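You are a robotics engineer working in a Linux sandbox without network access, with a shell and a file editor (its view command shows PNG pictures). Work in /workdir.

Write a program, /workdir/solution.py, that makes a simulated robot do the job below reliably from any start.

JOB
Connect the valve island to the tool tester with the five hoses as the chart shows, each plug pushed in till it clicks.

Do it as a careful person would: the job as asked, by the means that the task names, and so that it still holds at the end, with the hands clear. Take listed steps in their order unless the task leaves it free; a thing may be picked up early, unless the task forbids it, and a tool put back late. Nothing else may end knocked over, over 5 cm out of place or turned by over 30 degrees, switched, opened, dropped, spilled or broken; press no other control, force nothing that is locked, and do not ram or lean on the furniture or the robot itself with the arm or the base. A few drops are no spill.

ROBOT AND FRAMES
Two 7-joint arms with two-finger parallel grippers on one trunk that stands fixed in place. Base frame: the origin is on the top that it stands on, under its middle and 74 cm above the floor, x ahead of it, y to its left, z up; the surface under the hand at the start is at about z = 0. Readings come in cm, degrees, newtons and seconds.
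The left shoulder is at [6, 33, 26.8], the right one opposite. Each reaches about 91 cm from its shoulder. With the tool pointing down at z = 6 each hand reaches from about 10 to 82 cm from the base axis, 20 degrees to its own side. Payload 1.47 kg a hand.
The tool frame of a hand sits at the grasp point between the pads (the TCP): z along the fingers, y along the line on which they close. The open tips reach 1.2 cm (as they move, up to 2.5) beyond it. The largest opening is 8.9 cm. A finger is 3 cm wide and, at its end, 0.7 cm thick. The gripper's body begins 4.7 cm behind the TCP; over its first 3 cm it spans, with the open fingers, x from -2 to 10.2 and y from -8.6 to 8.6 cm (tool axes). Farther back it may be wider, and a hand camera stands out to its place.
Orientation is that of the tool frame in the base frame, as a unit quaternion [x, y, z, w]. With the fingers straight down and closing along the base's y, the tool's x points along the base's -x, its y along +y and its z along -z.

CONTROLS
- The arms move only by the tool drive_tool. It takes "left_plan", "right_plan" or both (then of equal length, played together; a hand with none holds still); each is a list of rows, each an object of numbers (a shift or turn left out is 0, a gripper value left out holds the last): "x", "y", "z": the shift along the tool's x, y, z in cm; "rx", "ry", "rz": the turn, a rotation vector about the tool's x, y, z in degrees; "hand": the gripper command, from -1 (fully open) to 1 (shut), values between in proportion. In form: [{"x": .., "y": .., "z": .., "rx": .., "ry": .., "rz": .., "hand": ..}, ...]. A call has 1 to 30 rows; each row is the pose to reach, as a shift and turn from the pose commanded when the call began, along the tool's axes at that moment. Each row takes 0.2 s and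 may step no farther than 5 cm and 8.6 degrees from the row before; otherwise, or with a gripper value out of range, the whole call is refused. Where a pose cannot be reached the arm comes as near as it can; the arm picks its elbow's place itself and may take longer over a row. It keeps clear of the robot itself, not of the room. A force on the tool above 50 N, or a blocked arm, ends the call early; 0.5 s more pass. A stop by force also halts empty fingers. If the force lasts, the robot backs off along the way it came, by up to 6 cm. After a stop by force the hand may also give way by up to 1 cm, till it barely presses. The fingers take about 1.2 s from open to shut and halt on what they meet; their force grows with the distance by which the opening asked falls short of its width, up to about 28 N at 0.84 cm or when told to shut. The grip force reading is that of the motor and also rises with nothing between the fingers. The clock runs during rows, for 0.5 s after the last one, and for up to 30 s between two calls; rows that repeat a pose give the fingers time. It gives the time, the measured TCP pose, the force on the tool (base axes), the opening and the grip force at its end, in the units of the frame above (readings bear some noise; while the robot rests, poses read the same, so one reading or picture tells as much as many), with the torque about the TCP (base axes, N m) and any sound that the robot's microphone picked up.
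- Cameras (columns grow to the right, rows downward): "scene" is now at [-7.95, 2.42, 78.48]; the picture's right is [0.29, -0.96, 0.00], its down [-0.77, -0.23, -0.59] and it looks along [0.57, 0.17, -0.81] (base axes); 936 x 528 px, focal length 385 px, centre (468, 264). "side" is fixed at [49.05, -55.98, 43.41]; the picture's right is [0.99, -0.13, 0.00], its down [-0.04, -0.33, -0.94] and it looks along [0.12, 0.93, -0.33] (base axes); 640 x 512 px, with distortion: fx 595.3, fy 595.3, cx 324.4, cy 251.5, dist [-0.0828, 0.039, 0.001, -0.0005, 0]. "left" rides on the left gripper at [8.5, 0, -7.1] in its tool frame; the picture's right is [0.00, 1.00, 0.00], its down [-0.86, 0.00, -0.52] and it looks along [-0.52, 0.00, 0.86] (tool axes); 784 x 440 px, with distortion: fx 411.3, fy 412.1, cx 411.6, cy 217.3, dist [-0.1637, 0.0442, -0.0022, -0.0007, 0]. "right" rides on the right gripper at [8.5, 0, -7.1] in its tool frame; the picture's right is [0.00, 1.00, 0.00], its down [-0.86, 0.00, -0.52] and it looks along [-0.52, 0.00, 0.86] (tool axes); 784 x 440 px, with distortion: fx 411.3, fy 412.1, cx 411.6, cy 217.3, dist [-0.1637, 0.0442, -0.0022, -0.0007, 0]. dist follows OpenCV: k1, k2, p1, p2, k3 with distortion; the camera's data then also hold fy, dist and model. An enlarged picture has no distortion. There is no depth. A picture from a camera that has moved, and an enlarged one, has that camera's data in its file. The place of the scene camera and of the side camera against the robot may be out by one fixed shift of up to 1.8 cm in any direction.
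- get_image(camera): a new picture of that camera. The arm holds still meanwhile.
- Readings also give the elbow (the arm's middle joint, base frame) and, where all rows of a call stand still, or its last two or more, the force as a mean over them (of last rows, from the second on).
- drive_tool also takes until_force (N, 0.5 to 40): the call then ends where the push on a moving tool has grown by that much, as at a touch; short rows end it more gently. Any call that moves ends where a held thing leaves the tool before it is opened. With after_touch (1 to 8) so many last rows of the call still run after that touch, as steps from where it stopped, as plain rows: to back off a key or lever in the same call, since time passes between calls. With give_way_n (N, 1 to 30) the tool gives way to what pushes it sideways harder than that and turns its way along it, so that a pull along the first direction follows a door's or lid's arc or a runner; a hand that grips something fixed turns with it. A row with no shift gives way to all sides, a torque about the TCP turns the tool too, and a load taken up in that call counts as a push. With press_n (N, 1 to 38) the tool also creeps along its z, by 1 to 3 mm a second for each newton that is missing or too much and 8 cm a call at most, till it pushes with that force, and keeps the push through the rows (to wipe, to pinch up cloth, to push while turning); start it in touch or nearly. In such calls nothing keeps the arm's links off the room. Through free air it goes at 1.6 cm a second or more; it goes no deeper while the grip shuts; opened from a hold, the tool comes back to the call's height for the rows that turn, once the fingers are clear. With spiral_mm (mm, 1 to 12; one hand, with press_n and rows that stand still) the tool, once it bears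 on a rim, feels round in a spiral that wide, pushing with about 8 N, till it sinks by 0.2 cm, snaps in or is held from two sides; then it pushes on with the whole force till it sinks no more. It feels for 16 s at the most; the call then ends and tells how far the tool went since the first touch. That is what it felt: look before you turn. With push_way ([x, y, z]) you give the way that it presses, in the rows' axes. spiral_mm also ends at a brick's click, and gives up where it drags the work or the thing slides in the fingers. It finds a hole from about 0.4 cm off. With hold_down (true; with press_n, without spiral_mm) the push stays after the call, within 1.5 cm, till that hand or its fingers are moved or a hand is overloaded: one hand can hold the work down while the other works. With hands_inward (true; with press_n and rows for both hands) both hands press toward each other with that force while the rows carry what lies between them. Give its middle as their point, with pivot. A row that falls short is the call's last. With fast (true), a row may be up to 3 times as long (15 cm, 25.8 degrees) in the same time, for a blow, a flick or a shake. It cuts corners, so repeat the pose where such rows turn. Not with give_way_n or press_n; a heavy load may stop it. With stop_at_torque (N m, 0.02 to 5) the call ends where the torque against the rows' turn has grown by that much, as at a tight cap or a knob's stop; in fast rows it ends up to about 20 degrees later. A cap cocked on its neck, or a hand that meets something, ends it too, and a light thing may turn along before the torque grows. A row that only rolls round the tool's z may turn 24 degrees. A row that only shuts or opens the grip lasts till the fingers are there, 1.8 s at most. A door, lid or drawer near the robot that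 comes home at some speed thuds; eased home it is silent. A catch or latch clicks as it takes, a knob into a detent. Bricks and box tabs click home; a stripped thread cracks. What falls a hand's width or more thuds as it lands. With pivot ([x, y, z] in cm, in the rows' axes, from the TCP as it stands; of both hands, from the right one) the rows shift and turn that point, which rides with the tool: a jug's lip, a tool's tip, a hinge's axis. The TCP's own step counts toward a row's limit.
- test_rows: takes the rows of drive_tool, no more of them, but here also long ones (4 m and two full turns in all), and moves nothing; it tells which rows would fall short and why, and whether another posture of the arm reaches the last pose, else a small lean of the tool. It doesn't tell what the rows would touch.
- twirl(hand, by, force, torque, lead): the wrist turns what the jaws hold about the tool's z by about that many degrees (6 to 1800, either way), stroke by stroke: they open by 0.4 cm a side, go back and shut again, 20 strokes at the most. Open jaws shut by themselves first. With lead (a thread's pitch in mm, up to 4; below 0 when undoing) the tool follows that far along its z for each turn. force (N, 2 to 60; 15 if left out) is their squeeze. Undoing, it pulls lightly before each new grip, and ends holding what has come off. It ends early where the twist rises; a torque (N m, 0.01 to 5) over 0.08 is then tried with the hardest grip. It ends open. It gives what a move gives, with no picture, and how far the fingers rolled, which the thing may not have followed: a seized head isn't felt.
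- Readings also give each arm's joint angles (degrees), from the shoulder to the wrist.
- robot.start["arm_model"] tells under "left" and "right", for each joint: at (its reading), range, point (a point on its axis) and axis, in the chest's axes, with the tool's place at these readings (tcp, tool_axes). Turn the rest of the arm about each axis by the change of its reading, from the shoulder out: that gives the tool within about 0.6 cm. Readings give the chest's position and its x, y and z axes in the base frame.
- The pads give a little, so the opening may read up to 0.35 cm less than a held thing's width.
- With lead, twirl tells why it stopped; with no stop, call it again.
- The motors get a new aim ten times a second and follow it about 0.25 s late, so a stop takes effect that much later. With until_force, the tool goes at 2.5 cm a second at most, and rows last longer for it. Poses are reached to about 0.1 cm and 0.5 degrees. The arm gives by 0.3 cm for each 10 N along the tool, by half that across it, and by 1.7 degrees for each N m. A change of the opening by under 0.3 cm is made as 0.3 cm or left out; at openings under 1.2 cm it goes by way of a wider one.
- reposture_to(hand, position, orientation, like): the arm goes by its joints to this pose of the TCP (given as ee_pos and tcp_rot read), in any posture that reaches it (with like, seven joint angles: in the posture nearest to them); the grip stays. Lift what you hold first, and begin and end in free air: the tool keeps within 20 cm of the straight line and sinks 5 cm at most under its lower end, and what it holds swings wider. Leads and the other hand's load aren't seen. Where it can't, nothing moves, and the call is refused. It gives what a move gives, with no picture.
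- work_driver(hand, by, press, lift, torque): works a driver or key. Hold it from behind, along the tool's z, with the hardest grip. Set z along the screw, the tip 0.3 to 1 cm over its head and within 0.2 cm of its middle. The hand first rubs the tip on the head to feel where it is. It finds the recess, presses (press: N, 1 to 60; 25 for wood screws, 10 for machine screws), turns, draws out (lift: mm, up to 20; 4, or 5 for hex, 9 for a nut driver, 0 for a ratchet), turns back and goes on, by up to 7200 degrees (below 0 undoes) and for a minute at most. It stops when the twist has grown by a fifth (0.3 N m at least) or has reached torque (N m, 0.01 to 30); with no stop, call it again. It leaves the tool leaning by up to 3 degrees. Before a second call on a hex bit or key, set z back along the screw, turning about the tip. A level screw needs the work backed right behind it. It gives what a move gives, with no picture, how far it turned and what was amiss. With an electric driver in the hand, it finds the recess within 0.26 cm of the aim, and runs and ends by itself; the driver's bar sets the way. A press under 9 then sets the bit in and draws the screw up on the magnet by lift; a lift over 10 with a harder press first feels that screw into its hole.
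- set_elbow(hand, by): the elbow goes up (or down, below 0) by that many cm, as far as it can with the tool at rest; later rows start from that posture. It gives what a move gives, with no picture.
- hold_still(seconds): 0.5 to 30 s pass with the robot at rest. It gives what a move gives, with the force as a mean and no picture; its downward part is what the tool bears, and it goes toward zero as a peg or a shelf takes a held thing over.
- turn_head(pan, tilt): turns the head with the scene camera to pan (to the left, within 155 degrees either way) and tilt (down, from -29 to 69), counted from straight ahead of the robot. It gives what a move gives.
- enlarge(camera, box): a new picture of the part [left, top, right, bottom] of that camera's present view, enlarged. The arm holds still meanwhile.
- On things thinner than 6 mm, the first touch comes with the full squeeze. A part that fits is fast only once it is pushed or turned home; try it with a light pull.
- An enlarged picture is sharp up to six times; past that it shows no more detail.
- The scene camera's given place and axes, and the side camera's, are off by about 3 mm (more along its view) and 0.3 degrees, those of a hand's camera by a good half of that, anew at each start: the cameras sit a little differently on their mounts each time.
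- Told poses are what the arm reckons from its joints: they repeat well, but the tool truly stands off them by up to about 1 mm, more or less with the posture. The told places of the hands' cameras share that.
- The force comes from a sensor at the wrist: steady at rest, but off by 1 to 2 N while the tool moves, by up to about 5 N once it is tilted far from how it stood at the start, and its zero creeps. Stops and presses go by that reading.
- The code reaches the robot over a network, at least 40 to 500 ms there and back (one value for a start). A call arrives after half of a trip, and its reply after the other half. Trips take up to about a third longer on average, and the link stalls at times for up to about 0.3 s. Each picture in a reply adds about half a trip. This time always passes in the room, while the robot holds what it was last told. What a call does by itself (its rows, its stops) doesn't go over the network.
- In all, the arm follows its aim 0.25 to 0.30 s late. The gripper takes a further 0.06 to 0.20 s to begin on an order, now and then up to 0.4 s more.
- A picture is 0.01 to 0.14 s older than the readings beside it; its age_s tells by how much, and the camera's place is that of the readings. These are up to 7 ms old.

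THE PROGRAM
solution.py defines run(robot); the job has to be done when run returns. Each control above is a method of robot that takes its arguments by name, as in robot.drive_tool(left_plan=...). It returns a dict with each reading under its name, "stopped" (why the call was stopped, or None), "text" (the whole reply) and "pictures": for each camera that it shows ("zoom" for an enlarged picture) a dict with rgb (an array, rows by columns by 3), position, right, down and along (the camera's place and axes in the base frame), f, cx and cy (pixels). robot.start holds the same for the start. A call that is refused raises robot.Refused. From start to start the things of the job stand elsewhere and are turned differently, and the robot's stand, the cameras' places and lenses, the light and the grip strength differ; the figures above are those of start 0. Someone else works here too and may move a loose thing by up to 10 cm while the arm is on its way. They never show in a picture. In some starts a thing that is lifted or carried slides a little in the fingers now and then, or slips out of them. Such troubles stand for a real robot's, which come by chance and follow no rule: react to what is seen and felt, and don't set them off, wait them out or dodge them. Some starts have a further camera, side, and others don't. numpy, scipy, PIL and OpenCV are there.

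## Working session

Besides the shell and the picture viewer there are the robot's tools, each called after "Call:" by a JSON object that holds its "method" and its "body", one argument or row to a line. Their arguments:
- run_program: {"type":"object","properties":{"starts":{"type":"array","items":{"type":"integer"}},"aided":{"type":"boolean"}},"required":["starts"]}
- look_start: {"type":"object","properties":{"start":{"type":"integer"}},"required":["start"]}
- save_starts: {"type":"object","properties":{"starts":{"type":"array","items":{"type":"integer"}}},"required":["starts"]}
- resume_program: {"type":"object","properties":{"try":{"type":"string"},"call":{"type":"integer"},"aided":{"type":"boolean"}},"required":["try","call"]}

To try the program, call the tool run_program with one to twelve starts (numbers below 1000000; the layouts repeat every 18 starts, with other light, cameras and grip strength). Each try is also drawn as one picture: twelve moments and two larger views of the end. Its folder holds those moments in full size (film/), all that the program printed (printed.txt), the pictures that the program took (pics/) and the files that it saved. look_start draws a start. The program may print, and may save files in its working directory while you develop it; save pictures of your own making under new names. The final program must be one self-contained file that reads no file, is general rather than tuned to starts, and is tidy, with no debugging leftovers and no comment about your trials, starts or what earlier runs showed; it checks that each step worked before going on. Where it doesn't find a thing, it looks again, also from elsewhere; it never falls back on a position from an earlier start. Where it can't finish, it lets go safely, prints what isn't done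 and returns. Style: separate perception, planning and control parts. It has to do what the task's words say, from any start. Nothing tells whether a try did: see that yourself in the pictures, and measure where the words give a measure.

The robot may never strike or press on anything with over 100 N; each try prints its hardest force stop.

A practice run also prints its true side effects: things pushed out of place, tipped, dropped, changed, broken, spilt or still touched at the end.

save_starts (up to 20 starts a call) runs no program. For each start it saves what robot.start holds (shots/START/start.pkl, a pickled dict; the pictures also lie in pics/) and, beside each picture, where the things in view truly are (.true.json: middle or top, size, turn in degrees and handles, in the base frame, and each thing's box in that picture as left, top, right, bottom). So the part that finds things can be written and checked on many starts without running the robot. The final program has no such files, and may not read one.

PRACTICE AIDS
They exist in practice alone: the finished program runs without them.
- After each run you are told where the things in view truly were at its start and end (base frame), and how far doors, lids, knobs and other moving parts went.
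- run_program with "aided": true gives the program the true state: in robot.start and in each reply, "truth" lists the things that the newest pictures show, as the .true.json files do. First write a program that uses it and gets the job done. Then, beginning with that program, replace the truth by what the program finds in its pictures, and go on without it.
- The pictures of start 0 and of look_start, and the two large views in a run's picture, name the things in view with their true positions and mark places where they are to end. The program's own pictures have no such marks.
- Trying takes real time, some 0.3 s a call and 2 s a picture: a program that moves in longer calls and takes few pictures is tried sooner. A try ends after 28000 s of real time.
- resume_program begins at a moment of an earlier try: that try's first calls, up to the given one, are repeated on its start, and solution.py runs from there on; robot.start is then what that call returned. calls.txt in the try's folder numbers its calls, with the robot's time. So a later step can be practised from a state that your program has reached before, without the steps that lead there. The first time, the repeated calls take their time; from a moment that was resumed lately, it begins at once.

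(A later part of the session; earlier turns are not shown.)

```bash
cd /workdir && cat src/3_planning.py
```

```text
# ----------------------------------------------------------------------------------------------
# Planning: the arm's posture
# ----------------------------------------------------------------------------------------------

ELBOW_OUT = np.array([80.0, 40.0, -80.0, 110.0, 30.0, 80.0, 0.0])
POLE_FOOT = np.array([-3.0, 0.0, 0.0])


def plan_posture(model, pose, head):
    """Joint angles for a pose in the base frame, or None.

    The elbow swings away from the chart, as far as the pole of the robot's head leaves room.
    """
    pole, joints = np.linspace(POLE_FOOT, head, 30), ELBOW_OUT
    for swivel in range(64, -25, -8):
        joints = model.solve(pose, swivel, joints)
        if joints is None:
            return None
        shoulder, elbow, wrist = model.chain(joints)[0][[1, 3, 5]]
        links = np.vstack([np.linspace(shoulder, elbow, 10), np.linspace(elbow, wrist, 10)])
        if joints[0] < 0:
            # The same posture, with the shoulder tipped back instead of turned round.
            joints = wrapped(joints * (1, -1, 1, 1, 1, 1, 1) + (180, 0, 180, 0, 0, 0, 0))
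        within = np.all((joints > model.limits[:, 0] + 8) & (joints < model.limits[:, 1] - 10)) and joints[2] < 20
        if within and np.linalg.norm(links[:, None] - pole, axis=-1).min() > 16.0:
            return joints
    return None


# ----------------------------------------------------------------------------------------------
# Planning: grasps
# ----------------------------------------------------------------------------------------------

PLUG_LEAN = 8.0             # keeps the hand's body off the box while a plug goes in
PLUG_OPENINGS = (2.5, 2.05)
HOSE_OPENING = 1.7
NIPPLE_OPENING = 1.3
GRIP_BEHIND_TIP = 3.5
FINGERTIPS = np.array([0.0, 0.0, FINGER_END])


@dataclass
class Grasp:
    plug: Plug
    spot: np.ndarray            # where the fingers shut
    direction: np.ndarray       # of the hose there, toward the plug's tip
    reach: float                # how far the spot is behind the plug's tip
    opening: float
    heading: float
    lean: float = 0.0
    roll: float = 0.0
    lead_in: float = 0.0        # how far ahead of the spot the fingers come down, to slide in from there
    shift: tuple = (0.0, 0.0)   # where it takes the thing, if that is only to be laid down again
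    turn: float = 0.0
    hoisted: bool = False       # whether the whole hose is lifted off the table

    @property
    def on_plug(self):
        return self.reach < 5.0

    @property
    def width(self):
        return NIPPLE_WIDTH if self.reach < 0 else BODY_WIDTH if self.on_plug else HOSE_WIDTH

    @property
    def pose(self):
        """The tool's pose astride the thing, with the fingers' lowest edge on the table."""
        axes = tool_axes(self.heading, self.lean, self.roll)
        height = np.abs(axes[2, :2]) @ (FINGER_HALF_WIDTH, self.opening / 2 + FINGER_THICKNESS)
        pose = Pose.placing(FINGERTIPS, [*self.spot, self.width / 2], axes)
        return pose.backed((self.width / 2 - height) / axes[2, 2])

    @property
    def entry(self):
        return replace(self, spot=self.spot + self.lead_in * self.direction)

    @property
    def goal(self):
        return replace(self, spot=self.spot + self.shift, heading=self.heading + self.turn)


def hand_points(opening):
    """Points on the hand's outline, in its tool frame."""
    gap = opening / 2
    sections = [(2.5, 1.6, gap + 0.7), (1.2, 1.6, gap + 1.5), (-0.7, 1.6, gap + 1.6), (-2.5, 1.6, gap + 2.0),
                (-3.5, 1.2, gap + 3.4), (-4.6, 1.2, gap + 5.3), (-5.6, 1.2, gap + 5.2), (-5.0, 2.8, 5.2),
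                (-8.0, 3.1, 5.3), (-12.0, 3.5, 5.2), (-8.3, 5.8, 1.9)]
    points = [(a * x, b * y, z) for z, x, y in sections for a in (-1, 0, 1) for b in (-1, 0, 1)]
    return np.array(points + [(x, y, -6.5) for x in (7.0, 9.0, 10.6) for y in (-2.2, 2.2)])


def crowding(table, grasp, margin):
    """The share of the fingers' room that is taken up; the fingers thicken upward, so plugs need more."""
    def strips(inner, outer, length):
        across = np.linspace(inner, outer, 8)
        return placed(patch_points((-length, length, 18), np.r_[-across, across]), grasp.spot, grasp.direction)

    gap, back = grasp.opening / 2, grasp.opening / 2 + FINGER_THICKNESS
    length = FINGER_HALF_WIDTH + 0.2 + (0.0 if grasp.on_plug else margin)
    taken = [table.read(table.things, strips(max(gap - 0.1, grasp.width / 2 + 0.35), back + 0.35, length)),
             table.read(table.bulky, strips(back, back + 0.7 + 0.04 * abs(grasp.roll), length))]
    if not grasp.on_plug:
        # The nipple of a plug nearby may lie hidden under the hose.
        taken.append(table.others(grasp.plug.colour, strips(0.0, gap, length + NIPPLE_LENGTH)))
    return max((part > 0.5).mean() for part in taken)


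def grasp_fits(bench, table, grasp, caution=1.0):
    """Whether the fingers have room there, and the hand stays over the table and off the boxes."""
    outline = hand_points(grasp.opening)
    return (all(bench.inside_table(stop.spot) > 0.3 and bench.clearance(stop.pose.apply(outline)) > 0.2 + 0.2 * caution
                for stop in (grasp.entry, grasp.goal))
            and crowding(table, grasp.entry, 0.5 * caution) < 0.03 - 0.015 * caution)


def plug_grasps(plug):
    """Grasps from which a plug can be pushed into a port."""
    return [Grasp(plug, plug.tip - GRIP_BEHIND_TIP * plug.direction, plug.direction, GRIP_BEHIND_TIP, opening,
                  heading_of(-plug.direction), PLUG_LEAN) for opening in PLUG_OPENINGS]


def inserting_axes(port):
    """The tool's axes at a port. Far along the bench the wrist rolls back, to keep the upper arm off the chart."""
    return tool_axes(0.0, PLUG_LEAN, np.interp(port.place[1], (72.0, 80.0), (0.0, 17.0)))


def nipple_grasps(plug):
    """Grasps on a plug's nipple; sliding in from beyond its tip, the fingers push a close neighbour back."""
    reach = NIPPLE_LENGTH - FINGER_HALF_WIDTH - 0.1
    return [Grasp(plug, plug.tip - reach * plug.direction, plug.direction, reach, NIPPLE_OPENING,
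                  heading_of(-plug.direction), lead_in=lead_in) for lead_in in (2.0, 3.2)]


def hose_grasps(plug, best_reach, farthest):
    """Grasps along a plug's hose, the more handy ones first."""
    grasps = []
    for index in range(4, len(plug.hose) - 4, 2):
        reach = np.linalg.norm(plug.tip - plug.hose[0]) + index * TableMap.TRACE_STEP
        direction = plug.hose[index - 4] - plug.hose[index + 4]
        direction /= np.linalg.norm(direction)
        spot = plug.hose[index - 2:index + 3].mean(axis=0)
        grasps += [Grasp(plug, spot, direction, reach, HOSE_OPENING, heading)
                   for heading in (heading_of(direction), heading_of(-direction))
                   if reach <= farthest and abs(heading) < 135]
    return sorted(grasps, key=lambda grasp: abs(grasp.reach - best_reach) + abs(grasp.heading - 90) / 40)


def grasps_near(table, grasp):
    """Grasps that are nearly the same as one that was planned from an older look."""
    def moved(spot, direction, **changes):
        turn = wrapped(heading_of(direction) - heading_of(grasp.direction))
        return replace(grasp, spot=spot, direction=direction, heading=grasp.heading + turn, **changes)

    colour, found = grasp.plug.colour, []
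    if grasp.on_plug:
        found = [moved(plug.tip - grasp.reach * plug.direction, plug.direction, plug=plug, opening=opening)
                 for plug in table.plugs(colour) for opening in (grasp.opening, min(PLUG_OPENINGS))]
    for offset in () if grasp.on_plug else (0.0, 1.2, -1.2, 2.4, -2.4):
        hose = table.hose_at(colour, grasp.spot - offset * grasp.direction)
        if hose is not None and grasp.reach + offset > 6.5:
            found.append(moved(hose[0], hose[1] * np.sign(hose[1] @ grasp.direction), reach=grasp.reach + offset))
    return [new for new in found
            if np.linalg.norm(new.spot - grasp.spot) < 3.0 and abs(new.heading - grasp.heading) < 25]


def wall_grasps(bench, plugs):
    """Grasps on a hose that lies along the boxes, with the wrist rolled away from them."""
    ranked = []
    for plug in plugs:
        on_plug = [Grasp(plug, plug.middle, plug.direction, NIPPLE_LENGTH + BODY_LENGTH / 2, 2.3, heading)
                   for heading in (heading_of(plug.direction), heading_of(-plug.direction))]
        for grasp in on_plug + hose_grasps(plug, 0.0, 26.0):
            shift = (bench.face + 13 - grasp.spot[0], -2.0)
            for roll in (0, 8, 16, 22, 28) if grasp.on_plug else (0, 6, 11):
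                # Far along the bench the stretched arm comes near the chart.
                cost = roll / grasp.width + 0.1 * grasp.spot[1] + (50 if grasp.spot[1] > bench.last - 4 else 0)
                ranked.append((cost, replace(grasp, roll=roll * np.sign(grasp.heading), shift=shift)))
    return [grasp for _, grasp in sorted(ranked, key=lambda entry: entry[0]) if grasp.spot[0] < bench.face + 9]


# ----------------------------------------------------------------------------------------------
# Planning: where the hoses wait
# ----------------------------------------------------------------------------------------------

WHOLE_LENGTH = HOSE_LENGTH + BODY_LENGTH + NIPPLE_LENGTH
DRAG_HEIGHT = 5.0
LONGEST_STUB = 15.0         # so much of a hose may stick out of the fingers without hanging down


def nearest_y(x):
    """How near the hand may come along the bench before the robot's own body cramps the arm."""
    return np.interp(x, (11.0, 14.0, 17.4, 20.0), (24.0, 19.0, 6.0, 3.0))


def is_innermost(bench, lane):
    """Whether a lane runs along the foot of the boxes; its hose waits there till the others are done."""
    return lane < bench.face + 5


def lane_end(bench, lane):
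    """The x at which the hand ends a pull: the lanes draw together, away from the robot's pole."""
    return lane + (0.5 if is_innermost(bench, lane) else 0.21 * (lane_range(bench)[1] - lane))


def outline(plugs):
    """Points along all that is in view of some plugs and their hoses."""
    return np.vstack([np.empty((0, 2))] + [np.vstack([plug.tip, plug.middle, plug.hose]) for plug in plugs])


def lane_range(bench):
    """The least and the greatest x for a hose that waits beside the boxes."""
    return bench.face + 3.5, min(bench.front - 7.5, bench.face + 24)


def lies_on_top(table, plugs):
    """Whether a hose lies on or against others, but under none; dragged, its far plug would catch on them."""
    beside = outline(plugs)[:, None] + [(offset, 0.0) for offset in (-1.0, -0.6, 0.6, 1.0)]
    return (bool(plugs) and (table.others(plugs[0].colour, beside) > 0.5).sum() > 5
            and all(plug.covered < 0.3 for plug in plugs))


def plan_lanes(bench, table, plugs):
    """The x of a lane for each colour, in the order in which the hoses lie beside the boxes."""
    def place(colour):
        points = outline(plugs[colour])
        if not len(points):
            return np.mean(lane_range(bench))
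        x = points[points[:, 1] < max(bench.first + 2, points[:, 1].min() + 5), 0].mean()
        # The hose that is to wait longest had better not lie on its neighbour.
        return x + 5.0 if is_innermost(bench, x) and lies_on_top(table, plugs[colour]) else x

    lanes = np.linspace(*lane_range(bench), len(plugs)) if len(plugs) > 1 else [bench.face + 9]
    return dict(zip(sorted(plugs, key=place), lanes))


def far_end(plugs):
    """Of a loose hose's plugs, the one that lies farther from the robot and points away from it, or None."""
    return max((plug for plug in plugs if plug.is_far_end), key=lambda plug: plug.middle[1], default=None)


def is_in_the_way(bench, plugs):
    """Whether a loose hose lies where the finished loops are to lie, or may do so unseen."""
    unseen = HOSE_LENGTH - 3 if far_end(plugs) is None else 0.0
    return any(plug.middle[1] + unseen > bench.first - 0.6 for plug in plugs)


def is_tucked_away(bench, plugs):
    """Whether a hose lies at the foot of the boxes, where the loops arch over it, with its near end well out."""
    x, y = outline(plugs).T
    return len(y) > 0 and y.min() < bench.first - 18 and np.all(x[y > bench.first - 12] < bench.face + 8.5)


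def is_among_loops(bench, ports, grasp):
    """Whether the fingers would reach in among the hoses that bow away from these ports, and lift them."""
    x, y = grasp.entry.spot + 2.0 * grasp.direction
    return any(y > port.place[1] + max(x - bench.face - 7, 0.0) ** 2 / 8 for port in ports)


def staging_cost(colour, lane, waiting, bench):
    """How much drawing this hose into its lane would stir the other waiting hoses."""
    others = outline(plug for other, plugs in waiting.items() if other != colour for plug in plugs)
    in_lane = (np.abs(others[:, 0] - lane) < 2.0) & (others[:, 1] < bench.first + 2)
    return 4 * max(plug.covered for plug in waiting[colour]) + min(0.1 * in_lane.sum(), 2.0)


def trailing_length(grasp):
    return grasp.reach if grasp.plug.is_far_end else WHOLE_LENGTH - grasp.reach


def pull_end(bench, grasp, lane):
    """Where the fingers end a pull that leaves the hose's far tip just beside the boxes, as far as they can."""
    x, far_tip = lane_end(bench, lane), bench.first - 1.0
    if x > bench.post[0] - 8:
        far_tip = max(far_tip, bench.post[1] + 7.5 + WHOLE_LENGTH)
    return np.array([x, max(min(far_tip - trailing_length(grasp), grasp.spot[1]), nearest_y(x))])


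def staging_grasps(bench, table, plugs, lane):
    """Grasps near a hose's near end, from which it is drawn along, or else lifted off other hoses."""
    near = min(plugs, key=lambda plug: plug.middle[1])
    reach = WHOLE_LENGTH + nearest_y(lane_end(bench, lane)) + 2.0 - bench.first
    reach = 12.0 if reach > 24 else max(reach, 11.0)
    if near.is_far_end:
        drawing, lifting = hose_grasps(near, np.clip(near.middle[1] - 18, 26.0, WHOLE_LENGTH - reach), 42.0)[:30], []
    else:
        drawing, lifting = hose_grasps(near, reach, 28.0), hose_grasps(near, reach, LONGEST_STUB)
    drawing = [grasp for grasp in drawing if grasp.spot[1] - pull_end(bench, grasp, lane)[1] > 2.0]
    lifting = [replace(grasp, hoisted=True) for grasp in lifting]
    return lifting + drawing if lies_on_top(table, plugs) else drawing + lifting


def staging_path(bench, grasp, lane):
    """The fingers' way that brings a hose into its lane."""
    trail, (end_x, end_y) = trailing_length(grasp), pull_end(bench, grasp, lane)

    def on_lane(y, height=DRAG_HEIGHT):
        return np.interp(y, (end_y, end_y + trail), (end_x, lane)), y, height

    if grasp.hoisted:
        # The hose hangs free, and is then laid down from its far tip on.
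        landing = max(end_y, nearest_y(end_x - 3.7))
        arc = (trail - 2.0) * direction_of(np.array([80.0, 55.0, 30.0])).T
        places = [(*grasp.spot, arc[0, 1]), *(on_lane(landing + trail - back, height) for back, height in arc),
                  on_lane(landing)]
    else:
        x, y, height = on_lane(max(grasp.spot[1] - max(5.0, 0.6 * abs(lane - grasp.spot[0])), end_y))
        places = [(max(x, bench.face + 7.5) if y > bench.first - 6 else x, y, height),
                  on_lane(np.clip(bench.first - 12, end_y, y))]
    axes = tool_axes(90.0 * np.sign(grasp.heading) + heading_of((trail, end_x - lane)))
    return [Pose.placing(FINGERTIPS, place, axes) for place in places + [on_lane(end_y)]]


def urgency(bench, plug):
    """A far end that is in the way goes first, then those on top; the outer ones leave room for their tails."""
    return plug.is_far_end, is_in_the_way(bench, [plug]), plug.covered < 0.3, plug.middle[0]


def carry_path(bench, start, goal):
    """The way from a lifted plug to above a port; a trailing hose is kept off the table's edge."""
    above = Pose(np.array([goal.position[0] + 3, goal.position[1], start.position[2]]), goal.axes)
    heading, path = heading_of(start.axes[:, 0]), []
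    if abs(heading + 90) < 45:
        first, last = start.position[1] + 12, above.position[1] - 7
        for y in np.linspace(first, last, max(int((last - first) / 20) + 2, 0)):
            x = np.clip(start.position[0] - 4, bench.face + 8.5, bench.front - 16)
            path.append(Pose(np.array([x, y, start.position[2]]), tool_axes(-85.0, PLUG_LEAN)))
    return path + [above]


# ----------------------------------------------------------------------------------------------
# Planning: making room at a plug
# ----------------------------------------------------------------------------------------------

TAIL_BENDS = (92.0, 99.0, 86.0, 106.0, 113.0, 120.0)


def has_room(bench, table, plug):
    """Whether a plug, if it lay there, would be well on the table and have plenty of room for the fingers."""
    grasp = replace(plug_grasps(plug)[0], opening=5.0)
    room = placed(patch_points((-4, 4, 17), np.linspace(-3.2, 3.2, 15)), plug.middle, plug.direction)
    return (bench.inside_table(plug.middle) > 4.5 and table.sees(room).all()
            and table.others(plug.colour, room).max() < 0.5
            and bench.clearance(grasp.pose.apply(hand_points(grasp.opening))) > 0.5)


def clear_spot_shift(bench, table, plug, least, farthest_back=0.0):
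    """The handiest shift, of that length at least, that brings a plug to where it has room, or None."""
    shifts = np.array([(dx, dy) for dx in np.arange(-14, 14.1) for dy in np.arange(-farthest_back, 14.1)])
    for shift in sorted(shifts, key=lambda shift: np.hypot(1.5 * shift[0], shift[1]) - min(shift[1], 0)):
        if np.linalg.norm(shift) > least and has_room(bench, table, replace(plug, middle=plug.middle + shift)):
            return shift
    return None


def can_bulge(bench, plug):
    """Whether a plug's hose may be pushed back along itself: it bulges then, which it mustn't near the edge."""
    return bench.inside_table(plug.hose).min() > 9


def freeing_grasps(bench, table, plug, least):
    """Grasps at or near a loose hose's plug that bring it to a clear spot."""
    for grasps, farthest_back in ((nipple_grasps(plug), 0.0),
                                  (hose_grasps(plug, 8.0, 22.0), 8.0 * can_bulge(bench, plug))):
        shift = clear_spot_shift(bench, table, plug, least, farthest_back)
        for grasp in () if shift is None else grasps:
            if shift[0] <= 0 or bench.inside_table(grasp.spot + shift) > 5.0:
                yield replace(grasp, shift=shift)


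def parting_grasps(bench, plug):
    """Grasps anywhere on a loose hose that draw it back from the loops, and outward off its neighbour."""
    back = np.clip(plug.tip[1] - (bench.first - 13), 0.0, 6.0) * can_bulge(bench, plug)
    for grasp in hose_grasps(plug, 16.0, 38.0):
        x = min(grasp.spot[0] + 5.0, lane_range(bench)[1] - 2.0)
        shift = np.array([x, max(grasp.spot[1] - back, nearest_y(x))]) - grasp.spot
        if shift[1] <= 0 and np.linalg.norm(shift) > 3.0:
            yield replace(grasp, shift=shift)


def tail_course(port, bend, reach):
    """Place and direction of a hose, so far from its free tip, that curves from a port toward the robot."""
    lengths = np.arange(0.0, WHOLE_LENGTH - NIPPLE_LENGTH - reach, 0.1)
    part = np.clip((lengths - 3.2) / (HOSE_LENGTH - 3.8), 0, 1)
    directions = direction_of(-bend * part * (2 - part)).T
    return port.place[:2] + 0.097 * directions.sum(axis=0), directions[-1]


def tail_grasps(bench, table, seated, free_ends, port):
    """Grasps that lay a hose which is plugged in at one end along the table, with its free plug in the clear."""
    spots = [(bend, Plug(seated.colour, *tail_course(port, bend, NIPPLE_LENGTH + BODY_LENGTH / 2)))
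             for bend in TAIL_BENDS]
    bends = [bend for bend, spot in spots if has_room(bench, table, spot)
             and all(np.linalg.norm(spot.middle - plug.middle) > 1.5 for plug in free_ends)]
    if free_ends:
        grasps = [(grasp, grasp.reach, grasp.direction)
                  for grasp in hose_grasps(free_ends[0], 9.0, 30.0) + nipple_grasps(free_ends[0])]
    else:
        bends = bends or TAIL_BENDS
        grasps = [(grasp, WHOLE_LENGTH - grasp.reach, -grasp.direction) for grasp in hose_grasps(seated, 42.0, 42.0)
                  if grasp.reach > 18 and bench.inside_table(grasp.spot) > 2.0 and abs(grasp.heading) < 100]
    for grasp, reach, outward in grasps if bends else ():
        place, direction = tail_course(port, bends[0], reach)
        turn = wrapped(heading_of(direction) - heading_of(outward))
        if abs(grasp.heading + turn) < 135:
            yield replace(grasp, shift=place - grasp.spot, turn=turn)


def clearing_grasps(bench, plug, loose):
    """Grasps that move the loose hoses which crowd a plug toward the boxes."""
    for other in loose:
        distances = np.linalg.norm(outline([other]) - plug.middle, axis=1)
        if other.colour != plug.colour and distances.min() < 4.5:
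            for grasp in hose_grasps(other, max(distances.argmin() * TableMap.TRACE_STEP + 4, 8.0), 30.0):
                goal = max(min(grasp.spot[0], plug.middle[0]) - 6.0, bench.face + 4.0)
                if grasp.spot[0] - goal > 2.0:
                    yield replace(grasp, shift=(goal - grasp.spot[0], 0.0))
```

```bash
cd /workdir && cat src/4_control.py
```

```text
# ----------------------------------------------------------------------------------------------
# Control: the arm
# ----------------------------------------------------------------------------------------------

CRAMPED_Y = 25.0            # nearer than this, the robot's own body may be in the arm's way


class Setback(Exception):
    """A step didn't work out; the job goes on from a new look."""


class Arm:
    """One arm with its hand and its camera, commanded in the bench frame."""

    def __init__(self, robot, side, frame):
        self.robot, self.side, self.frame = robot, side, frame
        self.reply = robot.start
        self.model = ArmModel(robot.start["arm_model"][side], np.array(robot.start["chest position"]))
        self.head = np.array(robot.start["pictures"]["scene"]["position"], float)
        self.picture, self.picture_pose = robot.start["pictures"][side], self.pose
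        self.mount_error = np.zeros(3)
        self.heard_pop = False      # the sound of a plug that leaves its port

    def note(self, reply):
        self.reply = reply
        self.heard_pop |= self.heard("pop")

    def reading(self, name):
        return np.array(self.reply[f"{self.side}_{name}"], float)

    @property
    def pose(self):
        axes = Rotation.from_quat(self.reading("tcp_rot")).as_matrix()
        return Pose(self.reading("ee_pos") @ self.frame, self.frame.T @ axes)

    @property
    def force(self):
        steady = f"{self.side}_mean force" in self.reply
        return self.reading("mean force" if steady else "wrist_force") @ self.frame

    @property
    def width(self):
        return float(self.reading("width"))

    @property
    def holds_something(self):
        return 0.2 < self.width < 1.62

    def heard(self, *sounds):
        """Whether one of these sounds came during the last move."""
        return any(line.startswith("heard") and sound in line
                   for line in self.reply["text"].splitlines() for sound in sounds)

    def in_base(self, pose):
        return Pose(self.frame @ pose.position, self.frame @ pose.axes)

    def posture(self, pose):
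        return plan_posture(self.model, self.in_base(pose), self.head)

    def drive(self, steps, opening=None, **options):
        """One call of rows, each a shift and a turn in the bench frame; tells why it stopped."""
        axes = self.pose.axes
        rows = [dict(zip(("x", "y", "z", "rx", "ry", "rz"), map(float, np.r_[shift @ axes, turn @ axes])))
                for shift, turn in steps]
        if opening is not None:
            rows[0]["hand"] = float(np.clip(1 - 2 * opening / FULL_OPENING, -1, 1))
        self.note(self.robot.drive_tool(**{f"{self.side}_plan": rows}, **options))
        return self.reply["stopped"]

    def nudge(self, shift, step=1.0, **options):
        """Shift the tool from its commanded pose, which also holds under a load."""
        count = max(1, int(np.ceil(np.linalg.norm(shift) / step)))
        return self.drive([(np.asarray(shift, float) * (i + 1) / count, np.zeros(3)) for i in range(count)], **options)

    def grip(self, opening):
        self.nudge(np.zeros(3), opening=opening)

    def follow(self, *poses, step=3.0, opening=None):
        """Take the unloaded tool through some poses in straight lines."""
        path = waypoints(self.pose, poses, step, 7.5)
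        for first in range(0, len(path), 30):
            start = self.pose
            stopped = self.drive([(pose.position - start.position,
                                   Rotation.from_matrix(pose.axes @ start.axes.T).as_rotvec(degrees=True))
                                  for pose in path[first:first + 30]], opening)
            if stopped:
                raise Setback(f"a move was stopped: {stopped}")
        if np.linalg.norm(self.pose.position - path[-1].position) > 1.0:
            raise Setback("a move fell short")

    def reposture(self, pose, joints):
        """Go by the joints to a pose of the base frame."""
        self.note(self.robot.reposture_to(hand=self.side, position=pose.position.tolist(), like=joints.tolist(),
                                          orientation=Rotation.from_matrix(pose.axes).as_quat().tolist()))

    def travel(self, pose):
        """Go through free air to a pose, with the elbow away from the chart if the joints can take it there."""
        joints = self.posture(pose)
        if joints is None:
            raise Setback("a pose is out of reach")
        heights = [self.model.chain(step)[2].position[2] for step in np.linspace(self.reading("joint angles"), joints, 9)]
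        if min(heights) < min(heights[0], heights[-1], 10.0) - 2.0:
            return self.follow(pose)
        try:
            self.reposture(self.in_base(pose), joints)
        except self.robot.Refused:
            self.follow(pose)
        if self.reply["stopped"]:
            raise Setback(f"a move was stopped: {self.reply['stopped']}")

    def glide(self, *poses):
        """Go low over the table in short planned moves; near the robot the arm's own choice of posture jams it."""
        for pose in waypoints(self.pose, poses, 7.0, 25.0):
            self.travel(pose)

    def rise(self, height, opening=None):
        """Lift the tool to that height, if it is lower: straight up, or away from the robot if that is in the way."""
        pose = self.pose
        if pose.position[2] < height - 0.5 or opening is not None:
            goal = pose.shifted(UP * max(height - pose.position[2], 0))
            try:
                self.follow(goal, opening=opening)
            except Setback:
                self.follow(goal.shifted([2.0, max(CRAMPED_Y - pose.position[1], 0), 0.0]))

    def look(self, past_fingers=False):
        """A picture from the hand camera; its free view ends where the fingers begin, unless told."""
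        self.picture = self.robot.get_image(camera=self.side)["pictures"][self.side]
        self.picture_pose = self.pose
        camera = Camera(self.picture, self.frame, self.pose.axes @ self.mount_error)
        if not past_fingers:
            finger_end = FINGER_END - 1.3 * (self.width / FULL_OPENING) ** 3
            camera.free_rows = camera.project(self.pose.apply([FINGER_HALF_WIDTH + 0.2, 0, finger_end + 0.1]))[1]
        return camera

    def zoom(self, points):
        """An enlarged picture of some points."""
        in_tool = (np.asarray(points) - self.pose.position) @ self.pose.axes
        camera = Camera(self.picture, self.frame)
        pixels, size = camera.project(self.picture_pose.apply(in_tool)), np.array(camera.rgb.shape[1::-1])
        half = np.clip((np.ptp(pixels, axis=0) / size).max(), 1 / 6, 0.95) * size / 2
        middle = np.clip((pixels.min(axis=0) + pixels.max(axis=0)) / 2, half, size - half)
        box = [int(value) for value in np.r_[middle - half, middle + half]]
        picture = self.robot.enlarge(camera=self.side, box=box)["pictures"]["zoom"]
        return Camera(picture, self.frame, self.pose.axes @ self.mount_error)


# ----------------------------------------------------------------------------------------------
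# Control: taking, laying down and pushing in
# ----------------------------------------------------------------------------------------------

ARM_GIVE = 0.03             # cm for each newton along the fingers
PUSH_LIMIT = 33.0
HOVER = 10.0
HELD_WIDTHS = {BODY_WIDTH: (1.2, 1.62), NIPPLE_WIDTH: (0.45, 0.9), HOSE_WIDTH: (0.35, 0.635)}


def touch_down(arm, pose):
    """Bring the fingers down on the table at a pose, and ease off; tells the TCP's height at the touch."""
    arm.follow(pose.backed(1.6), step=2.5)
    free = arm.force[2]
    arm.nudge(2.1 * pose.axes[:, 2], step=0.25, until_force=4.0)
    height = arm.pose.position[2]
    arm.nudge(UP * (0.12 + ARM_GIVE * max(arm.force[2] - free, 0)))
    if height > pose.position[2] + 0.25:
        raise Setback("the fingers came down on something")
    return height


def close_on(arm, grasp):
    """Slide the fingers in and shut them; a rolled hand follows its lower finger down."""
    if grasp.lead_in:
        arm.nudge(np.r_[-grasp.lead_in * grasp.direction, 0.15], step=0.4)
    sink = abs(np.sin(np.radians(grasp.roll))) * ((grasp.opening - grasp.width) / 2 + 0.2)
    arm.nudge(-sink * UP, opening=0.0)
    check_hold(arm, grasp)


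def check_hold(arm, grasp):
    least, most = HELD_WIDTHS[grasp.width]
    if not least < arm.width < most:
        raise Setback(f"the fingers read {arm.width:.2f} cm")


def lay_down(arm, height, opening):
    """Lower the tool toward that height, or till it touches, and let go; a springy hose needs a wide opening."""
    if arm.pose.position[2] > height:
        arm.nudge(UP * (height - arm.pose.position[2]), until_force=5.0)
    arm.grip(opening)
    arm.nudge(1.2 * UP)
    arm.grip(4.2)


def push_home(arm, tip, hole, entered=False):
    """Push the held plug at a hole, yielding sideways. Tells whether it clicked, and how far it sank."""
    free, clicked, touch = arm.force, False, None
    step = np.array([-0.6, 0.0, 0.0])
    for _ in range(26):
        arm.nudge(step, step=0.25)
        load = arm.force - free
        depth = hole[0] - arm.pose.apply(tip)[0]
        if touch is None and load[0] > 2.5:
            touch = depth
        sunk = 0.0 if touch is None else depth - touch
        clicked = arm.heard("snap", "click")
        on_face = not entered and load[0] > 12.0 and sunk < 0.25 and depth < 0.8
        if clicked or on_face or load[0] > PUSH_LIMIT or depth > 2.6 or arm.reply["stopped"]:
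            break
        advance = 0.15 if np.linalg.norm(load[1:]) > 4.0 else 0.3
        step = np.array([-advance, 0.015 * load[1], 0.015 * load[2] - (0.15 * advance if load[0] > 2.5 else 0)])
    unload(arm, free)
    return clicked and holds_fast(arm, free), sunk


def unload(arm, free):
    """Give way till the tool bears no more than it did in free air."""
    for _ in range(4):
        load = arm.force - free
        if np.linalg.norm(load) < 2.5:
            break
        arm.nudge(load * (0.052, 0.02, 0.02) + UP * 0.008 * load[0], step=0.5)


def holds_fast(arm, free):
    """Try a seated plug with a light pull."""
    seat = arm.pose.position[0]
    pull = np.array([0.33 + 0.065 * np.clip(arm.force[0] - free[0], -2.0, 4.0), 0.0, 0.0])
    arm.nudge(pull)
    fast = free[0] - arm.force[0] > 2.0 and arm.pose.position[0] - seat < 0.25
    arm.nudge([-0.3, 0, 0])
    return fast
```

```bash
cd /workdir && cat src/5_job.py src/9_dev.py
```

```text
# ----------------------------------------------------------------------------------------------
# The job
# ----------------------------------------------------------------------------------------------

SEARCH_HEADING = -45.0      # the bench lies across the robot's left front
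SEARCH_STATIONS = ((29, 52), (30, 68), (29, 60), (29, 42), (35, 50), (24, 52), (26, 74), (35, 66))
CHART_VIEWS = ((14, -10, 36, 70, -10), (16, -20, 38, 70, -25), (15, -2, 32, 76, -2), (12, -6, 42, 62, -8))
SURVEY_SHIFTS = ((0, 0, 0), (-2, 7, -3), (1, -9, 0), (-1, 14, 2), (2, -16, -4))
PARKED = np.array([-110.0, -15.0, 0.0, 95.0, 0.0, 100.0])    # the idle arm, drawn in and turned aside
TRAVEL_HEIGHT = 14.0
CARRY_HEIGHT = 10.0
PROBES = ((0, 0), (0, -1), (0, 1), (1, 0), (-1, 0), (0, -2), (0, 2), (1, 1), (-1, -1), (-1, 1), (1, -1))
PROBE_STEP = 0.28
FIRST_AIM = np.array([-0.2, 0.0, -0.12])    # a little low: a pushed plug rides up
HELD_TIP = np.array([-3.5, 0.0, 2.6])       # where a well-held plug's tip is in the tool frame
NIPPLE_BULGE = 0.2          # how far the nipple's outline shows beyond its tip
SEATED_GAP = 0.25
INSPECTION_VIEWS = (((10, 0, 22), 36), ((6, -5, 24), 26))
MOST_PULLS = 4
MOST_STEPS = 90
MOST_SETBACKS_IN_A_ROW = 12


class Job:
    def __init__(self, robot):
        self.robot = robot
        frame = turn_about_z(SEARCH_HEADING)
        self.arm, self.idle_arm = Arm(robot, "left", frame), Arm(robot, "right", frame)
        self.bench = None
        self.wiring = {}
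        self.connected = set()      # the ports that have their plug
        self.seated = set()         # those whose plug is known to be home
        self.lanes = {}
        self.pulls = Counter()      # how often each hose has been drawn aside
        self.aim_errors = {}        # how far each port's hole has been felt to be off its seen place
        self.setbacks = 0
        self.failed_spots = []
        self.freeing_moves = 0

    # Getting to know the bench.

    def make_room(self):
        """Swing the right arm aside and bring the left one over the bench."""
        model = self.idle_arm.model
        for shoulder in np.linspace(model.home[0], PARKED[0], 4):
            joints = np.r_[shoulder, PARKED[1:], model.home[6]]
            self.idle_arm.reposture(model.chain(joints)[2], joints)
        self.arm.rise(46.0, opening=FULL_OPENING)
        self.arm.travel(Pose(np.array([20.0, 50.0, 44.0]), tool_axes(0.0)))

    def search_ports(self):
        """Look along the bench till both rows of ports are found; the same pictures set the camera true."""
        arm, rows, cameras = self.arm, [], []
        arm.mount_error = np.zeros(3)
        for x, y in SEARCH_STATIONS:
            for place, tilt in (((x - 7, y, 24), 42), ((x, y, 19), 62)):
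                arm.travel(Pose.viewing(place, tilt))
                cameras.append(arm.look())
            row = find_port_row(cameras[-2:], np.arange(x - 30, x - 15, 0.4), np.arange(y - 20, y + 20, 0.12),
                                np.arange(0.5, 9, 0.12), rows)
            if row is not None:
                rows.append(row)
            if len(rows) == 2:
                arm.mount_error = mount_error(cameras, arm.pose)
                return sorted(rows, key=lambda row: row[0, 1])
        raise Setback("the ports weren't found")

    def measure_ports(self, row):
        """Take a close look at a row of ports: their places and their labels."""
        middle = row.mean(axis=0)
        corners = [row[0] + (0, -2.6, -2), row[-1] + (0, 2.6, -2), row[0] + (0, -2.6, 4), row[-1] + (0, 2.6, 4)]
        for heading in (0.0, -12.0, -24.0, -36.0):
            # Both views have the same axes, so an error in the camera's mount shifts all ports alike.
            poses = [Pose.viewing(middle + turn_about_z(heading) @ offset, 59, heading)
                     for offset in ((12.5, 0, 16.0), (16.0, 0, 11.0))]
            if any(self.arm.posture(pose.shifted([1.0, 1.0, 0])) is None for pose in poses):
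                continue
            cameras = []
            for pose in poses:
                self.arm.travel(pose)
                cameras.append(self.arm.zoom(corners))
            places = refine_port_row(cameras, row)
            if places is not None:
                pitch = places[1, 1] - places[0, 1]
                return [Port(place, port_label(cameras[1], place, pitch)) for place in places]
        raise Setback("a row of ports couldn't be measured")

    def read_wiring(self):
        middle = np.array([self.bench.face, (self.bench.first + self.bench.last) / 2, 0.0])
        lines = {}
        for *offset, tilt, heading in CHART_VIEWS:
            self.arm.travel(Pose.viewing(middle + offset, tilt, heading))
            seen = read_chart(self.arm.look(past_fingers=True), middle + (-20, -3, 18))
            lines.update({colour: labels for colour, labels in seen.items() if is_legible(labels, self.bench.ports)})
            wiring = match_chart(lines, self.bench.ports) if len(lines) == HOSE_COUNT else None
            if wiring:
                return wiring
        raise Setback("the chart couldn't be read")

    def learn_bench(self):
        self.make_room()
        rows = [self.measure_ports(row) for row in self.search_ports()[::-1]][::-1]
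        self.bench = Bench(rows, self.idle_arm.model.points[0] @ self.arm.frame)
        self.aim_errors = dict.fromkeys(self.bench.ports, FIRST_AIM)
        self.wiring = self.read_wiring()

    # Looking at the hoses.

    def survey(self):
        """Look down on the table, from another place after a setback: its map, and the loose plugs by colour."""
        arm, bench = self.arm, self.bench
        arm.rise(TRAVEL_HEIGHT, opening=2.4 if abs(arm.width - 2.4) > 0.8 else None)
        place = np.array([bench.face + 23, bench.first + (3 if self.connected else 12), 50.0])
        place += SURVEY_SHIFTS[self.setbacks % len(SURVEY_SHIFTS)]
        arm.travel(Pose.viewing(place, 21))
        camera = arm.look()
        if np.isinf(bench.front):
            bench.front, bench.end = table_edges(camera, bench)
        table = TableMap(camera, bench, (bench.face - 6, place[1] - 46), (42, 96), 10)
        plugs = {}
        for colour, ports in self.wiring.items():
            seated = [table.seated_plug(colour, port) for port in ports if port in self.connected]
            if len(seated) < 2:
                plugs[colour] = table.plugs(colour, seated)
        return table, plugs

    def inspect(self, ports):
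        """Look down on some ports of a row: how far their plugs stand off their seats, for those that show."""
        colours = {port: colour for colour, pair in self.wiring.items() for port in pair}
        middle, gaps = np.mean([port.place for port in ports], axis=0), {}
        self.arm.rise(TRAVEL_HEIGHT + 4, opening=2.4)
        for offset, tilt in INSPECTION_VIEWS:
            self.arm.travel(Pose.viewing(middle + offset, tilt))
            camera = self.arm.zoom([ports[0].place + (-1, -6, 0), ports[-1].place + (8, 6, 0)])
            for port in ports:
                gap = plug_gap(camera, port, colours[port], white_of(camera.rgb))
                if gap is not None:
                    gaps[port] = min(gap, gaps.get(port, gap))
            if all(gaps.get(port, np.inf) < SEATED_GAP for port in ports):
                break
        # What the plugs of a row have in common is the error in the row's place.
        common = np.clip(np.median(list(gaps.values())), -0.1, 0.25) if len(gaps) > 2 else 0.05
        return {port: gap - common for port, gap in gaps.items()}

    def look_again(self, grasp):
        """From close above a grasp, that grasp as the thing now lies."""
        self.arm.travel(grasp.pose.backed(HOVER))
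        table = TableMap(self.arm.look(), self.bench, grasp.spot - 9, (18, 18), 22)
        for new in grasps_near(table, grasp):
            if grasp_fits(self.bench, table, new, caution=0.0):
                return new
        raise Setback(f"the {COLOURS[grasp.plug.colour]} hose doesn't lie as it did")

    # Handling the hoses.

    def first_fitting(self, table, grasps):
        """The first grasp that has room, is within reach and hasn't failed twice."""
        for grasp in grasps:
            failures = sum(np.linalg.norm(grasp.spot - spot) < 1.2 for spot in self.failed_spots)
            poses = grasp.pose, grasp.pose.backed(HOVER), grasp.goal.pose
            if (failures < 2 and grasp_fits(self.bench, table, grasp)
                    and all(self.arm.posture(pose) is not None for pose in poses)):
                return grasp
        return None

    def take(self, grasp):
        """Take hold of a plug or a hose; tells the grasp as it was made and the table's height."""
        self.failed_spots.append(grasp.spot)
        grasp = self.look_again(grasp)
        self.arm.follow(grasp.entry.pose.backed(7.5), opening=grasp.opening)
        table_height = touch_down(self.arm, grasp.entry.pose) - grasp.pose.position[2]
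        close_on(self.arm, grasp)
        return grasp, table_height

    def shift(self, grasp):
        """Take a hose or a plug and lay it down a little way off."""
        grasp, _ = self.take(grasp)
        goal = grasp.goal.pose
        self.arm.follow(grasp.pose.backed(5.5))
        move = self.arm.glide if goal.position[1] < CRAMPED_Y else self.arm.follow
        move(goal.shifted(5 * UP))
        check_hold(self.arm, grasp)
        lay_down(self.arm, goal.position[2] + 0.5, grasp.opening)

    def draw_aside(self, grasp):
        """Take a hose and draw it into its lane."""
        grasp, _ = self.take(grasp)
        self.pulls[grasp.plug.colour] += 1
        self.arm.follow(grasp.pose.backed(5.0))
        self.arm.glide(*staging_path(self.bench, grasp, self.lanes[grasp.plug.colour]))
        check_hold(self.arm, grasp)
        lay_down(self.arm, grasp.pose.position[2] + 0.5, grasp.opening)

    def stage_one(self, table, waiting):
        """Bring one of the hoses that are in the way into its lane, or first off the boxes; tells if it could."""
        bench, lanes = self.bench, self.lanes
        order = sorted(waiting, key=lambda colour: staging_cost(colour, lanes[colour], waiting, bench))
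        grasps = chain(*(staging_grasps(bench, table, waiting[colour], lanes[colour]) for colour in order),
                       *(wall_grasps(bench, waiting[colour]) for colour in order))
        grasp = self.first_fitting(table, grasps)
        if grasp is None:
            return False
        if any(grasp.shift) and grasp.plug.is_far_end:
            self.shift(grasp)
        else:
            self.draw_aside(grasp)
        return True

    # Plugging in.

    def see_tip(self, tip):
        camera = self.arm.zoom(self.arm.pose.apply([tip + (-2.2, -1, 0), tip + (2.6, 1, 0)]))
        return held_tip(camera, self.arm.pose, tip[2])

    def connect(self, table, grasp, port):
        """Take a plug and push it into a port till it clicks; failing that, bring it over a clear spot."""
        arm = self.arm
        grasp, table_height = self.take(grasp)
        tip = (np.r_[grasp.plug.tip, table_height + BODY_WIDTH / 2] - arm.pose.position) @ arm.pose.axes * (1, 0, 1)
        first_seen = self.see_tip(tip)
        if first_seen is None or abs(first_seen - tip[0] + NIPPLE_BULGE) > 0.4:
            first_seen = tip[0] - NIPPLE_BULGE
        lifted = arm.pose.shifted(UP * (CARRY_HEIGHT - arm.pose.position[2]))
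        goal = Pose.placing(tip, port.place + (1.0, 0, 0), inserting_axes(port))
        path = [lifted] + carry_path(self.bench, lifted, goal)
        arm.follow(lifted)
        for pose in path[1:]:
            check_hold(arm, grasp)
            arm.travel(pose)
        if not self.insert(grasp, port, tip, first_seen):
            arm.follow(path[-1])
            arm.travel(path[-2])
            held = Plug(grasp.plug.colour, path[-2].position[:2], -direction_of(heading_of(path[-2].axes[:, 0])))
            shift = clear_spot_shift(self.bench, table, held, 0.0)
            if shift is not None:
                arm.follow(path[-2].shifted([*shift, 0.0]))
            raise Setback("a plug didn't go in")
        arm.grip(2.3)
        self.connected.add(port)
        self.pulls.clear()
        self.freeing_moves = 0
        if port not in self.seated:
            self.settle([port])

    def insert(self, grasp, port, tip, first_seen):
        """Feel for the hole with the held plug, and push it home. Tells whether it is in the hole."""
        arm, axes = self.arm, inserting_axes(port)
        for probe in PROBES:
            check_hold(arm, grasp)
            seen = self.see_tip(tip)
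            slide = 0.0 if seen is None else seen - first_seen
            if abs(slide) > (0.5 if self.setbacks < 2 else 1.3):
                break
            now = slid_tip(tip, slide)
            aim = port.place + self.aim_errors[port] + PROBE_STEP * np.r_[0, probe]
            standoff = 0.7 + 0.6 * abs(slide)
            arm.follow(Pose.placing(now, aim + (standoff + 0.6, 0, 0), axes), step=2.0)
            arm.follow(Pose.placing(now, aim + (standoff, 0, 0), axes))
            seated, sunk = push_home(arm, now, aim)
            if seated:
                self.seated.add(port)
                if abs(slide) < 0.25:
                    error = arm.pose.apply(now) + (NIPPLE_LENGTH, 0, 0) - port.place
                    for other in self.bench.row_of(port):
                        self.aim_errors[other] = 0.4 * self.aim_errors[other] + 0.6 * error
            if seated or sunk > 0.45:
                return True
            arm.nudge([max(aim[0] + standoff + 0.6 - arm.pose.apply(now)[0], 0.1), 0, 0])
        return False

    def reseat(self, port, gap):
        """Take a plug that sits only part way in its port, and push it home."""
        arm, hole = self.arm, port.place + self.aim_errors[port]
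        pose = Pose.placing(HELD_TIP + (-0.2, 0, 0), hole + (gap - NIPPLE_LENGTH, 0, 0), inserting_axes(port))
        arm.travel(pose.backed(HOVER))
        arm.follow(pose.backed(3.0), opening=2.4)
        if arm.nudge(3.0 * pose.axes[:, 2], step=0.4, until_force=5.0):
            raise Setback("the fingers came down on something")
        arm.grip(0.0)
        if arm.width > 1.2 and push_home(arm, HELD_TIP, hole, entered=True)[0]:
            self.seated.add(port)
        arm.grip(2.3)

    def settle(self, ports):
        """See which ports of a row have their plugs home, and push on those that are only part way in."""
        gaps = self.inspect(ports) if ports else {}
        self.connected -= set(ports) - set(gaps)
        self.seated = (self.seated - set(ports)) | {port for port, gap in gaps.items() if gap < SEATED_GAP}
        for port, gap in gaps.items():
            if port not in self.seated:
                self.reseat(port, gap)

    # The order of work.

    def finish_hose(self, table, colour, plugs, loose):
        """Go on with a hose that has one end plugged in: plug in its other end, or first lay that in the clear."""
        anchor, port = sorted(self.wiring[colour], key=lambda port: port not in self.connected)
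        if not plugs and self.setbacks == 0:
            raise Setback(f"the {COLOURS[colour]} hose's free end is out of sight")
        grasp = self.first_fitting(table, plug_grasps(plugs[0]) if plugs else [])
        if grasp is not None:
            return self.connect(table, grasp, port)
        seated = table.seated_plug(colour, anchor)
        table.trace(seated)
        ways = [tail_grasps(self.bench, table, seated, plugs, anchor),
                clearing_grasps(self.bench, plugs[0], loose) if plugs else []]
        grasp = self.first_fitting(table, chain(*(ways[::-1] if self.freeing_moves % 3 == 2 else ways)))
        if grasp is None:
            raise Setback(f"the {COLOURS[colour]} hose's free end can't be reached")
        self.freeing_moves += 1
        self.shift(grasp)

    def begin_hose(self, table, waiting):
        """Plug the next hose's far end into its farther port, or first give the fingers room at that plug."""
        ends = [plug for plug in map(far_end, waiting.values()) if plug is not None]
        ends.sort(key=lambda plug: urgency(self.bench, plug), reverse=True)
        ways = [chain(plug_grasps(plug), freeing_grasps(self.bench, table, plug, 1.0 + self.freeing_moves % 4))
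                for plug in ends]
        if ends and (self.setbacks > 3 or self.freeing_moves > 4):
            # That order keeps failing: any plug will do.
            turn = self.freeing_moves // 5 % len(ends)
            ways = [*map(plug_grasps, ends), *ways[turn:], *ways[:turn]]
        if self.setbacks <= MOST_SETBACKS_IN_A_ROW / 2:
            ways = [(grasp for grasp in way if not is_among_loops(self.bench, self.connected, grasp)) for way in ways]
        grasp = self.first_fitting(table, chain(*ways, *(parting_grasps(self.bench, plug) for plug in ends)))
        if grasp is None:
            self.pulls.clear()
            raise Setback("no loose plug can be taken")
        if not any(grasp.shift):
            return self.connect(table, grasp, self.wiring[grasp.plug.colour][0])
        self.pulls[grasp.plug.colour] = MOST_PULLS
        self.freeing_moves += 1
        self.shift(grasp)

    def handle_next(self):
        """Look at the table and do the next thing with a hose."""
        bench = self.bench
        table, plugs = self.survey()
        if len(plugs) == 1 or not self.lanes:
            self.lanes = plan_lanes(bench, table, plugs)
        begun = [colour for colour in plugs if self.connected & set(self.wiring[colour])]
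        waiting = {colour: found for colour, found in plugs.items() if colour not in begun
                   and not (is_innermost(bench, self.lanes[colour]) and is_tucked_away(bench, found))}
        in_the_way = {colour: found for colour, found in waiting.items()
                      if self.pulls[colour] < MOST_PULLS and is_in_the_way(bench, found)}
        if self.setbacks <= MOST_SETBACKS_IN_A_ROW / 2 and self.stage_one(table, in_the_way):
            return
        if begun:
            self.finish_hose(table, begun[0], plugs[begun[0]], list(chain(*waiting.values())))
        else:
            self.begin_hose(table, waiting)

    def advance(self):
        """Do the next step of the job; tells whether all is done and checked."""
        if not self.wiring:
            self.learn_bench()
        elif len(self.connected) < len(self.bench.ports) and not self.arm.heard_pop:
            self.handle_next()
        else:
            self.arm.heard_pop = False
            for row in self.bench.rows:
                self.settle([port for port in row if port in self.connected])
            if self.connected - self.seated:
                raise Setback("a plug won't go home")
            return len(self.seated) == len(self.bench.ports) and not self.arm.heard_pop
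        return False

    def let_go(self):
        """Lay down whatever the fingers hold, and lift the hand clear."""
        with suppress(Setback, self.robot.Refused):
            if self.arm.holds_something and self.arm.pose.position[0] > self.bench.face + 5:
                lay_down(self.arm, FINGER_END + 1.5, 2.4)
            else:
                self.arm.grip(2.4)
            self.arm.rise(TRAVEL_HEIGHT + 6)

    def work(self):
        """Do the job; tells what kept it from being finished, or None."""
        trouble = "it took too many steps"
        for _ in range(MOST_STEPS):
            try:
                if self.advance():
                    trouble = None
                    break
                self.setbacks, self.failed_spots = 0, []
            except (Setback, self.robot.Refused) as setback:
                self.let_go()
                self.setbacks += 1
                if self.setbacks == MOST_SETBACKS_IN_A_ROW:
                    trouble = str(setback)
                    break
        self.let_go()
        return trouble


def run(robot):
    job = Job(robot)
    trouble = job.work()
    if trouble is None:
        print("All five hoses are connected as the chart shows.")
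    else:
        left = [COLOURS[colour] for colour, ports in job.wiring.items() if set(ports) - job.seated]
        print(f"Not done ({trouble}). Hoses not connected at both ends: {', '.join(left) or 'all'}.")


# ---- development harness ----
import time as _t, pickle as _pk
np.set_printoptions(precision=2, suppress=True, linewidth=220)
_log = open('log.txt', 'w')
def LOG(*a):
    print(*a, file=_log, flush=True)
class _Spy:
    def __init__(s, r):
        s._r = r; s.start = r.start; s.Refused = r.Refused; s.n = 0; s.job = None
    def __getattr__(s, name):
        f = getattr(s._r, name)
        def g(**kw):
            import sys
            who = []; fr = sys._getframe(1)
            while fr and len(who) < 4: who.append(fr.f_code.co_name); fr = fr.f_back
            who = '<'.join(w for w in who if w not in ('drive', 'reposture'))
            try: r = f(**kw)
            except s.Refused as e:
                s.n += 1; LOG(s.n, 'REFUSED', name, who, e); raise
            s.n += 1
            for t in r.get('truth') or []:
                if 'chart' in str(t.get('name', t)): LOG('   CHART', {k: v for k, v in t.items() if k not in ('name', 'box', 'corners')})
            if 'left_ee_pos' in r and name not in ('get_image', 'enlarge'):
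                F = turn_about_z(-45); R = F.T @ Rotation.from_quat(r['left_tcp_rot']).as_matrix()
                std = ('time', 'chest', 'head ', 'left_', 'right_', 'left joints', 'right joints')
                LOG(s.n, r['time'], who, 'p', np.array(r['left_ee_pos']) @ F, 'h%.0f' % heading_of(R[:, 0]), 'F', np.array(r.get('left_mean force', r['left_wrist_force'])) @ F,
                    'w', r['left_width'], 'q', [int(v) for v in r['left_joint angles']] if name == 'reposture_to' or 'follow' in who else '', *[l for l in r['text'].split('\n') if not l.startswith(std)])
            else: LOG(s.n, name, who)
            return r
        return g
def _wrap(owner, name, show):
    get = (lambda: owner[name]) if isinstance(owner, dict) else (lambda: getattr(owner, name))
    f = get()
    def g(*a, **k):
        r = f(*a, **k); show(r, *a); return r
    if isinstance(owner, dict): owner[name] = g
    else: setattr(owner, name, g)
_PAL = np.array([[0,0,255],[0,220,255],[0,180,0],[255,60,0],[0,0,0],[255,255,255]], np.uint8)
def _show_plugs(r, m, colour, *a):
    LOG('   plugs', COLOURS[colour], [(p.middle.round(2).tolist(), round(heading_of(p.direction)), len(p.hose), round(p.covered, 1)) for p in r])
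_wrap(TableMap, 'plugs', _show_plugs)
_wrap(globals(), 'find_port_row', lambda r, *a: LOG('   row', None if r is None else r[[0, 4]].ravel()))
_wrap(globals(), 'refine_port_row', lambda r, *a: LOG('   fine', None if r is None else r[[0, 4]].ravel()))
_wrap(globals(), 'read_chart', lambda r, *a: LOG('   chart', list(r)))
_wrap(globals(), 'match_chart', lambda r, l, ports: LOG('   wiring', r and {COLOURS[c]: [ports.index(p) for p in v] for c, v in r.items()}))
_wrap(globals(), 'held_tip', lambda r, *a: LOG('   held tip', r))
def _pre(owner, name, show):
    f = owner[name] if isinstance(owner, dict) else getattr(owner, name)
    def g(*a, **k):
        show(*a); return f(*a, **k)
    if isinstance(owner, dict): owner[name] = g
    else: setattr(owner, name, g)
_pre(Job, 'take', lambda j, g: LOG('## take', COLOURS[g.plug.colour], g.spot, 'r%.1f h%.0f' % (g.reach, g.heading), 'roll%.0f' % g.roll if g.roll else '', 'HOIST' if g.hoisted else ''))
_wrap(Job, 'look_again', lambda g, j, g0: LOG('   again', g.spot - g0.spot, 'dh %.1f' % (g.heading - g0.heading)))
_pre(Job, 'connect', lambda j, t, g, p, *a: LOG('   port', j.bench.ports.index(p), p.place))
_wrap(Job, 'connect', lambda r, j, *a: LOG('   aim', j.aim_errors[a[2]]))
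_pre(Job, 'see_tip', lambda j, t: LOG('   tip', t))
_wrap(globals(), 'push_home', lambda r, a, t, h: LOG('   pushed', bool(r[0]), '%.2f' % r[1], a.pose.apply(t) - h))
_wrap(globals(), 'plan_lanes', lambda r, *a: LOG('   lanes', {COLOURS[c]: round(float(v), 1) for c, v in r.items()}))
_init = Setback.__init__
def _sb(self, *a): _init(self, *a); LOG('   SETBACK', *a)
Setback.__init__ = _sb
_run = run
def run(robot):
    try: _run(_Spy(robot))
    except Exception:
        import traceback; LOG(traceback.format_exc()); print('CRASH', traceback.format_exc()[-150:])
_wrap(globals(), 'table_edges', lambda r, *a: LOG('   edges', r))
_pre(Job, 'shift', lambda j, g: LOG('## shift', np.array(g.shift), g.turn))
_wrap(Job, 'inspect', lambda r, *a: LOG('## gaps', [round(float(v), 2) for v in r.values()]))
_pre(Job, 'reseat', lambda j, p, g: LOG('## reseat', j.bench.ports.index(p), g))
_wrap(globals(), 'mount_error', lambda r, *a: LOG('## mount', r))
```

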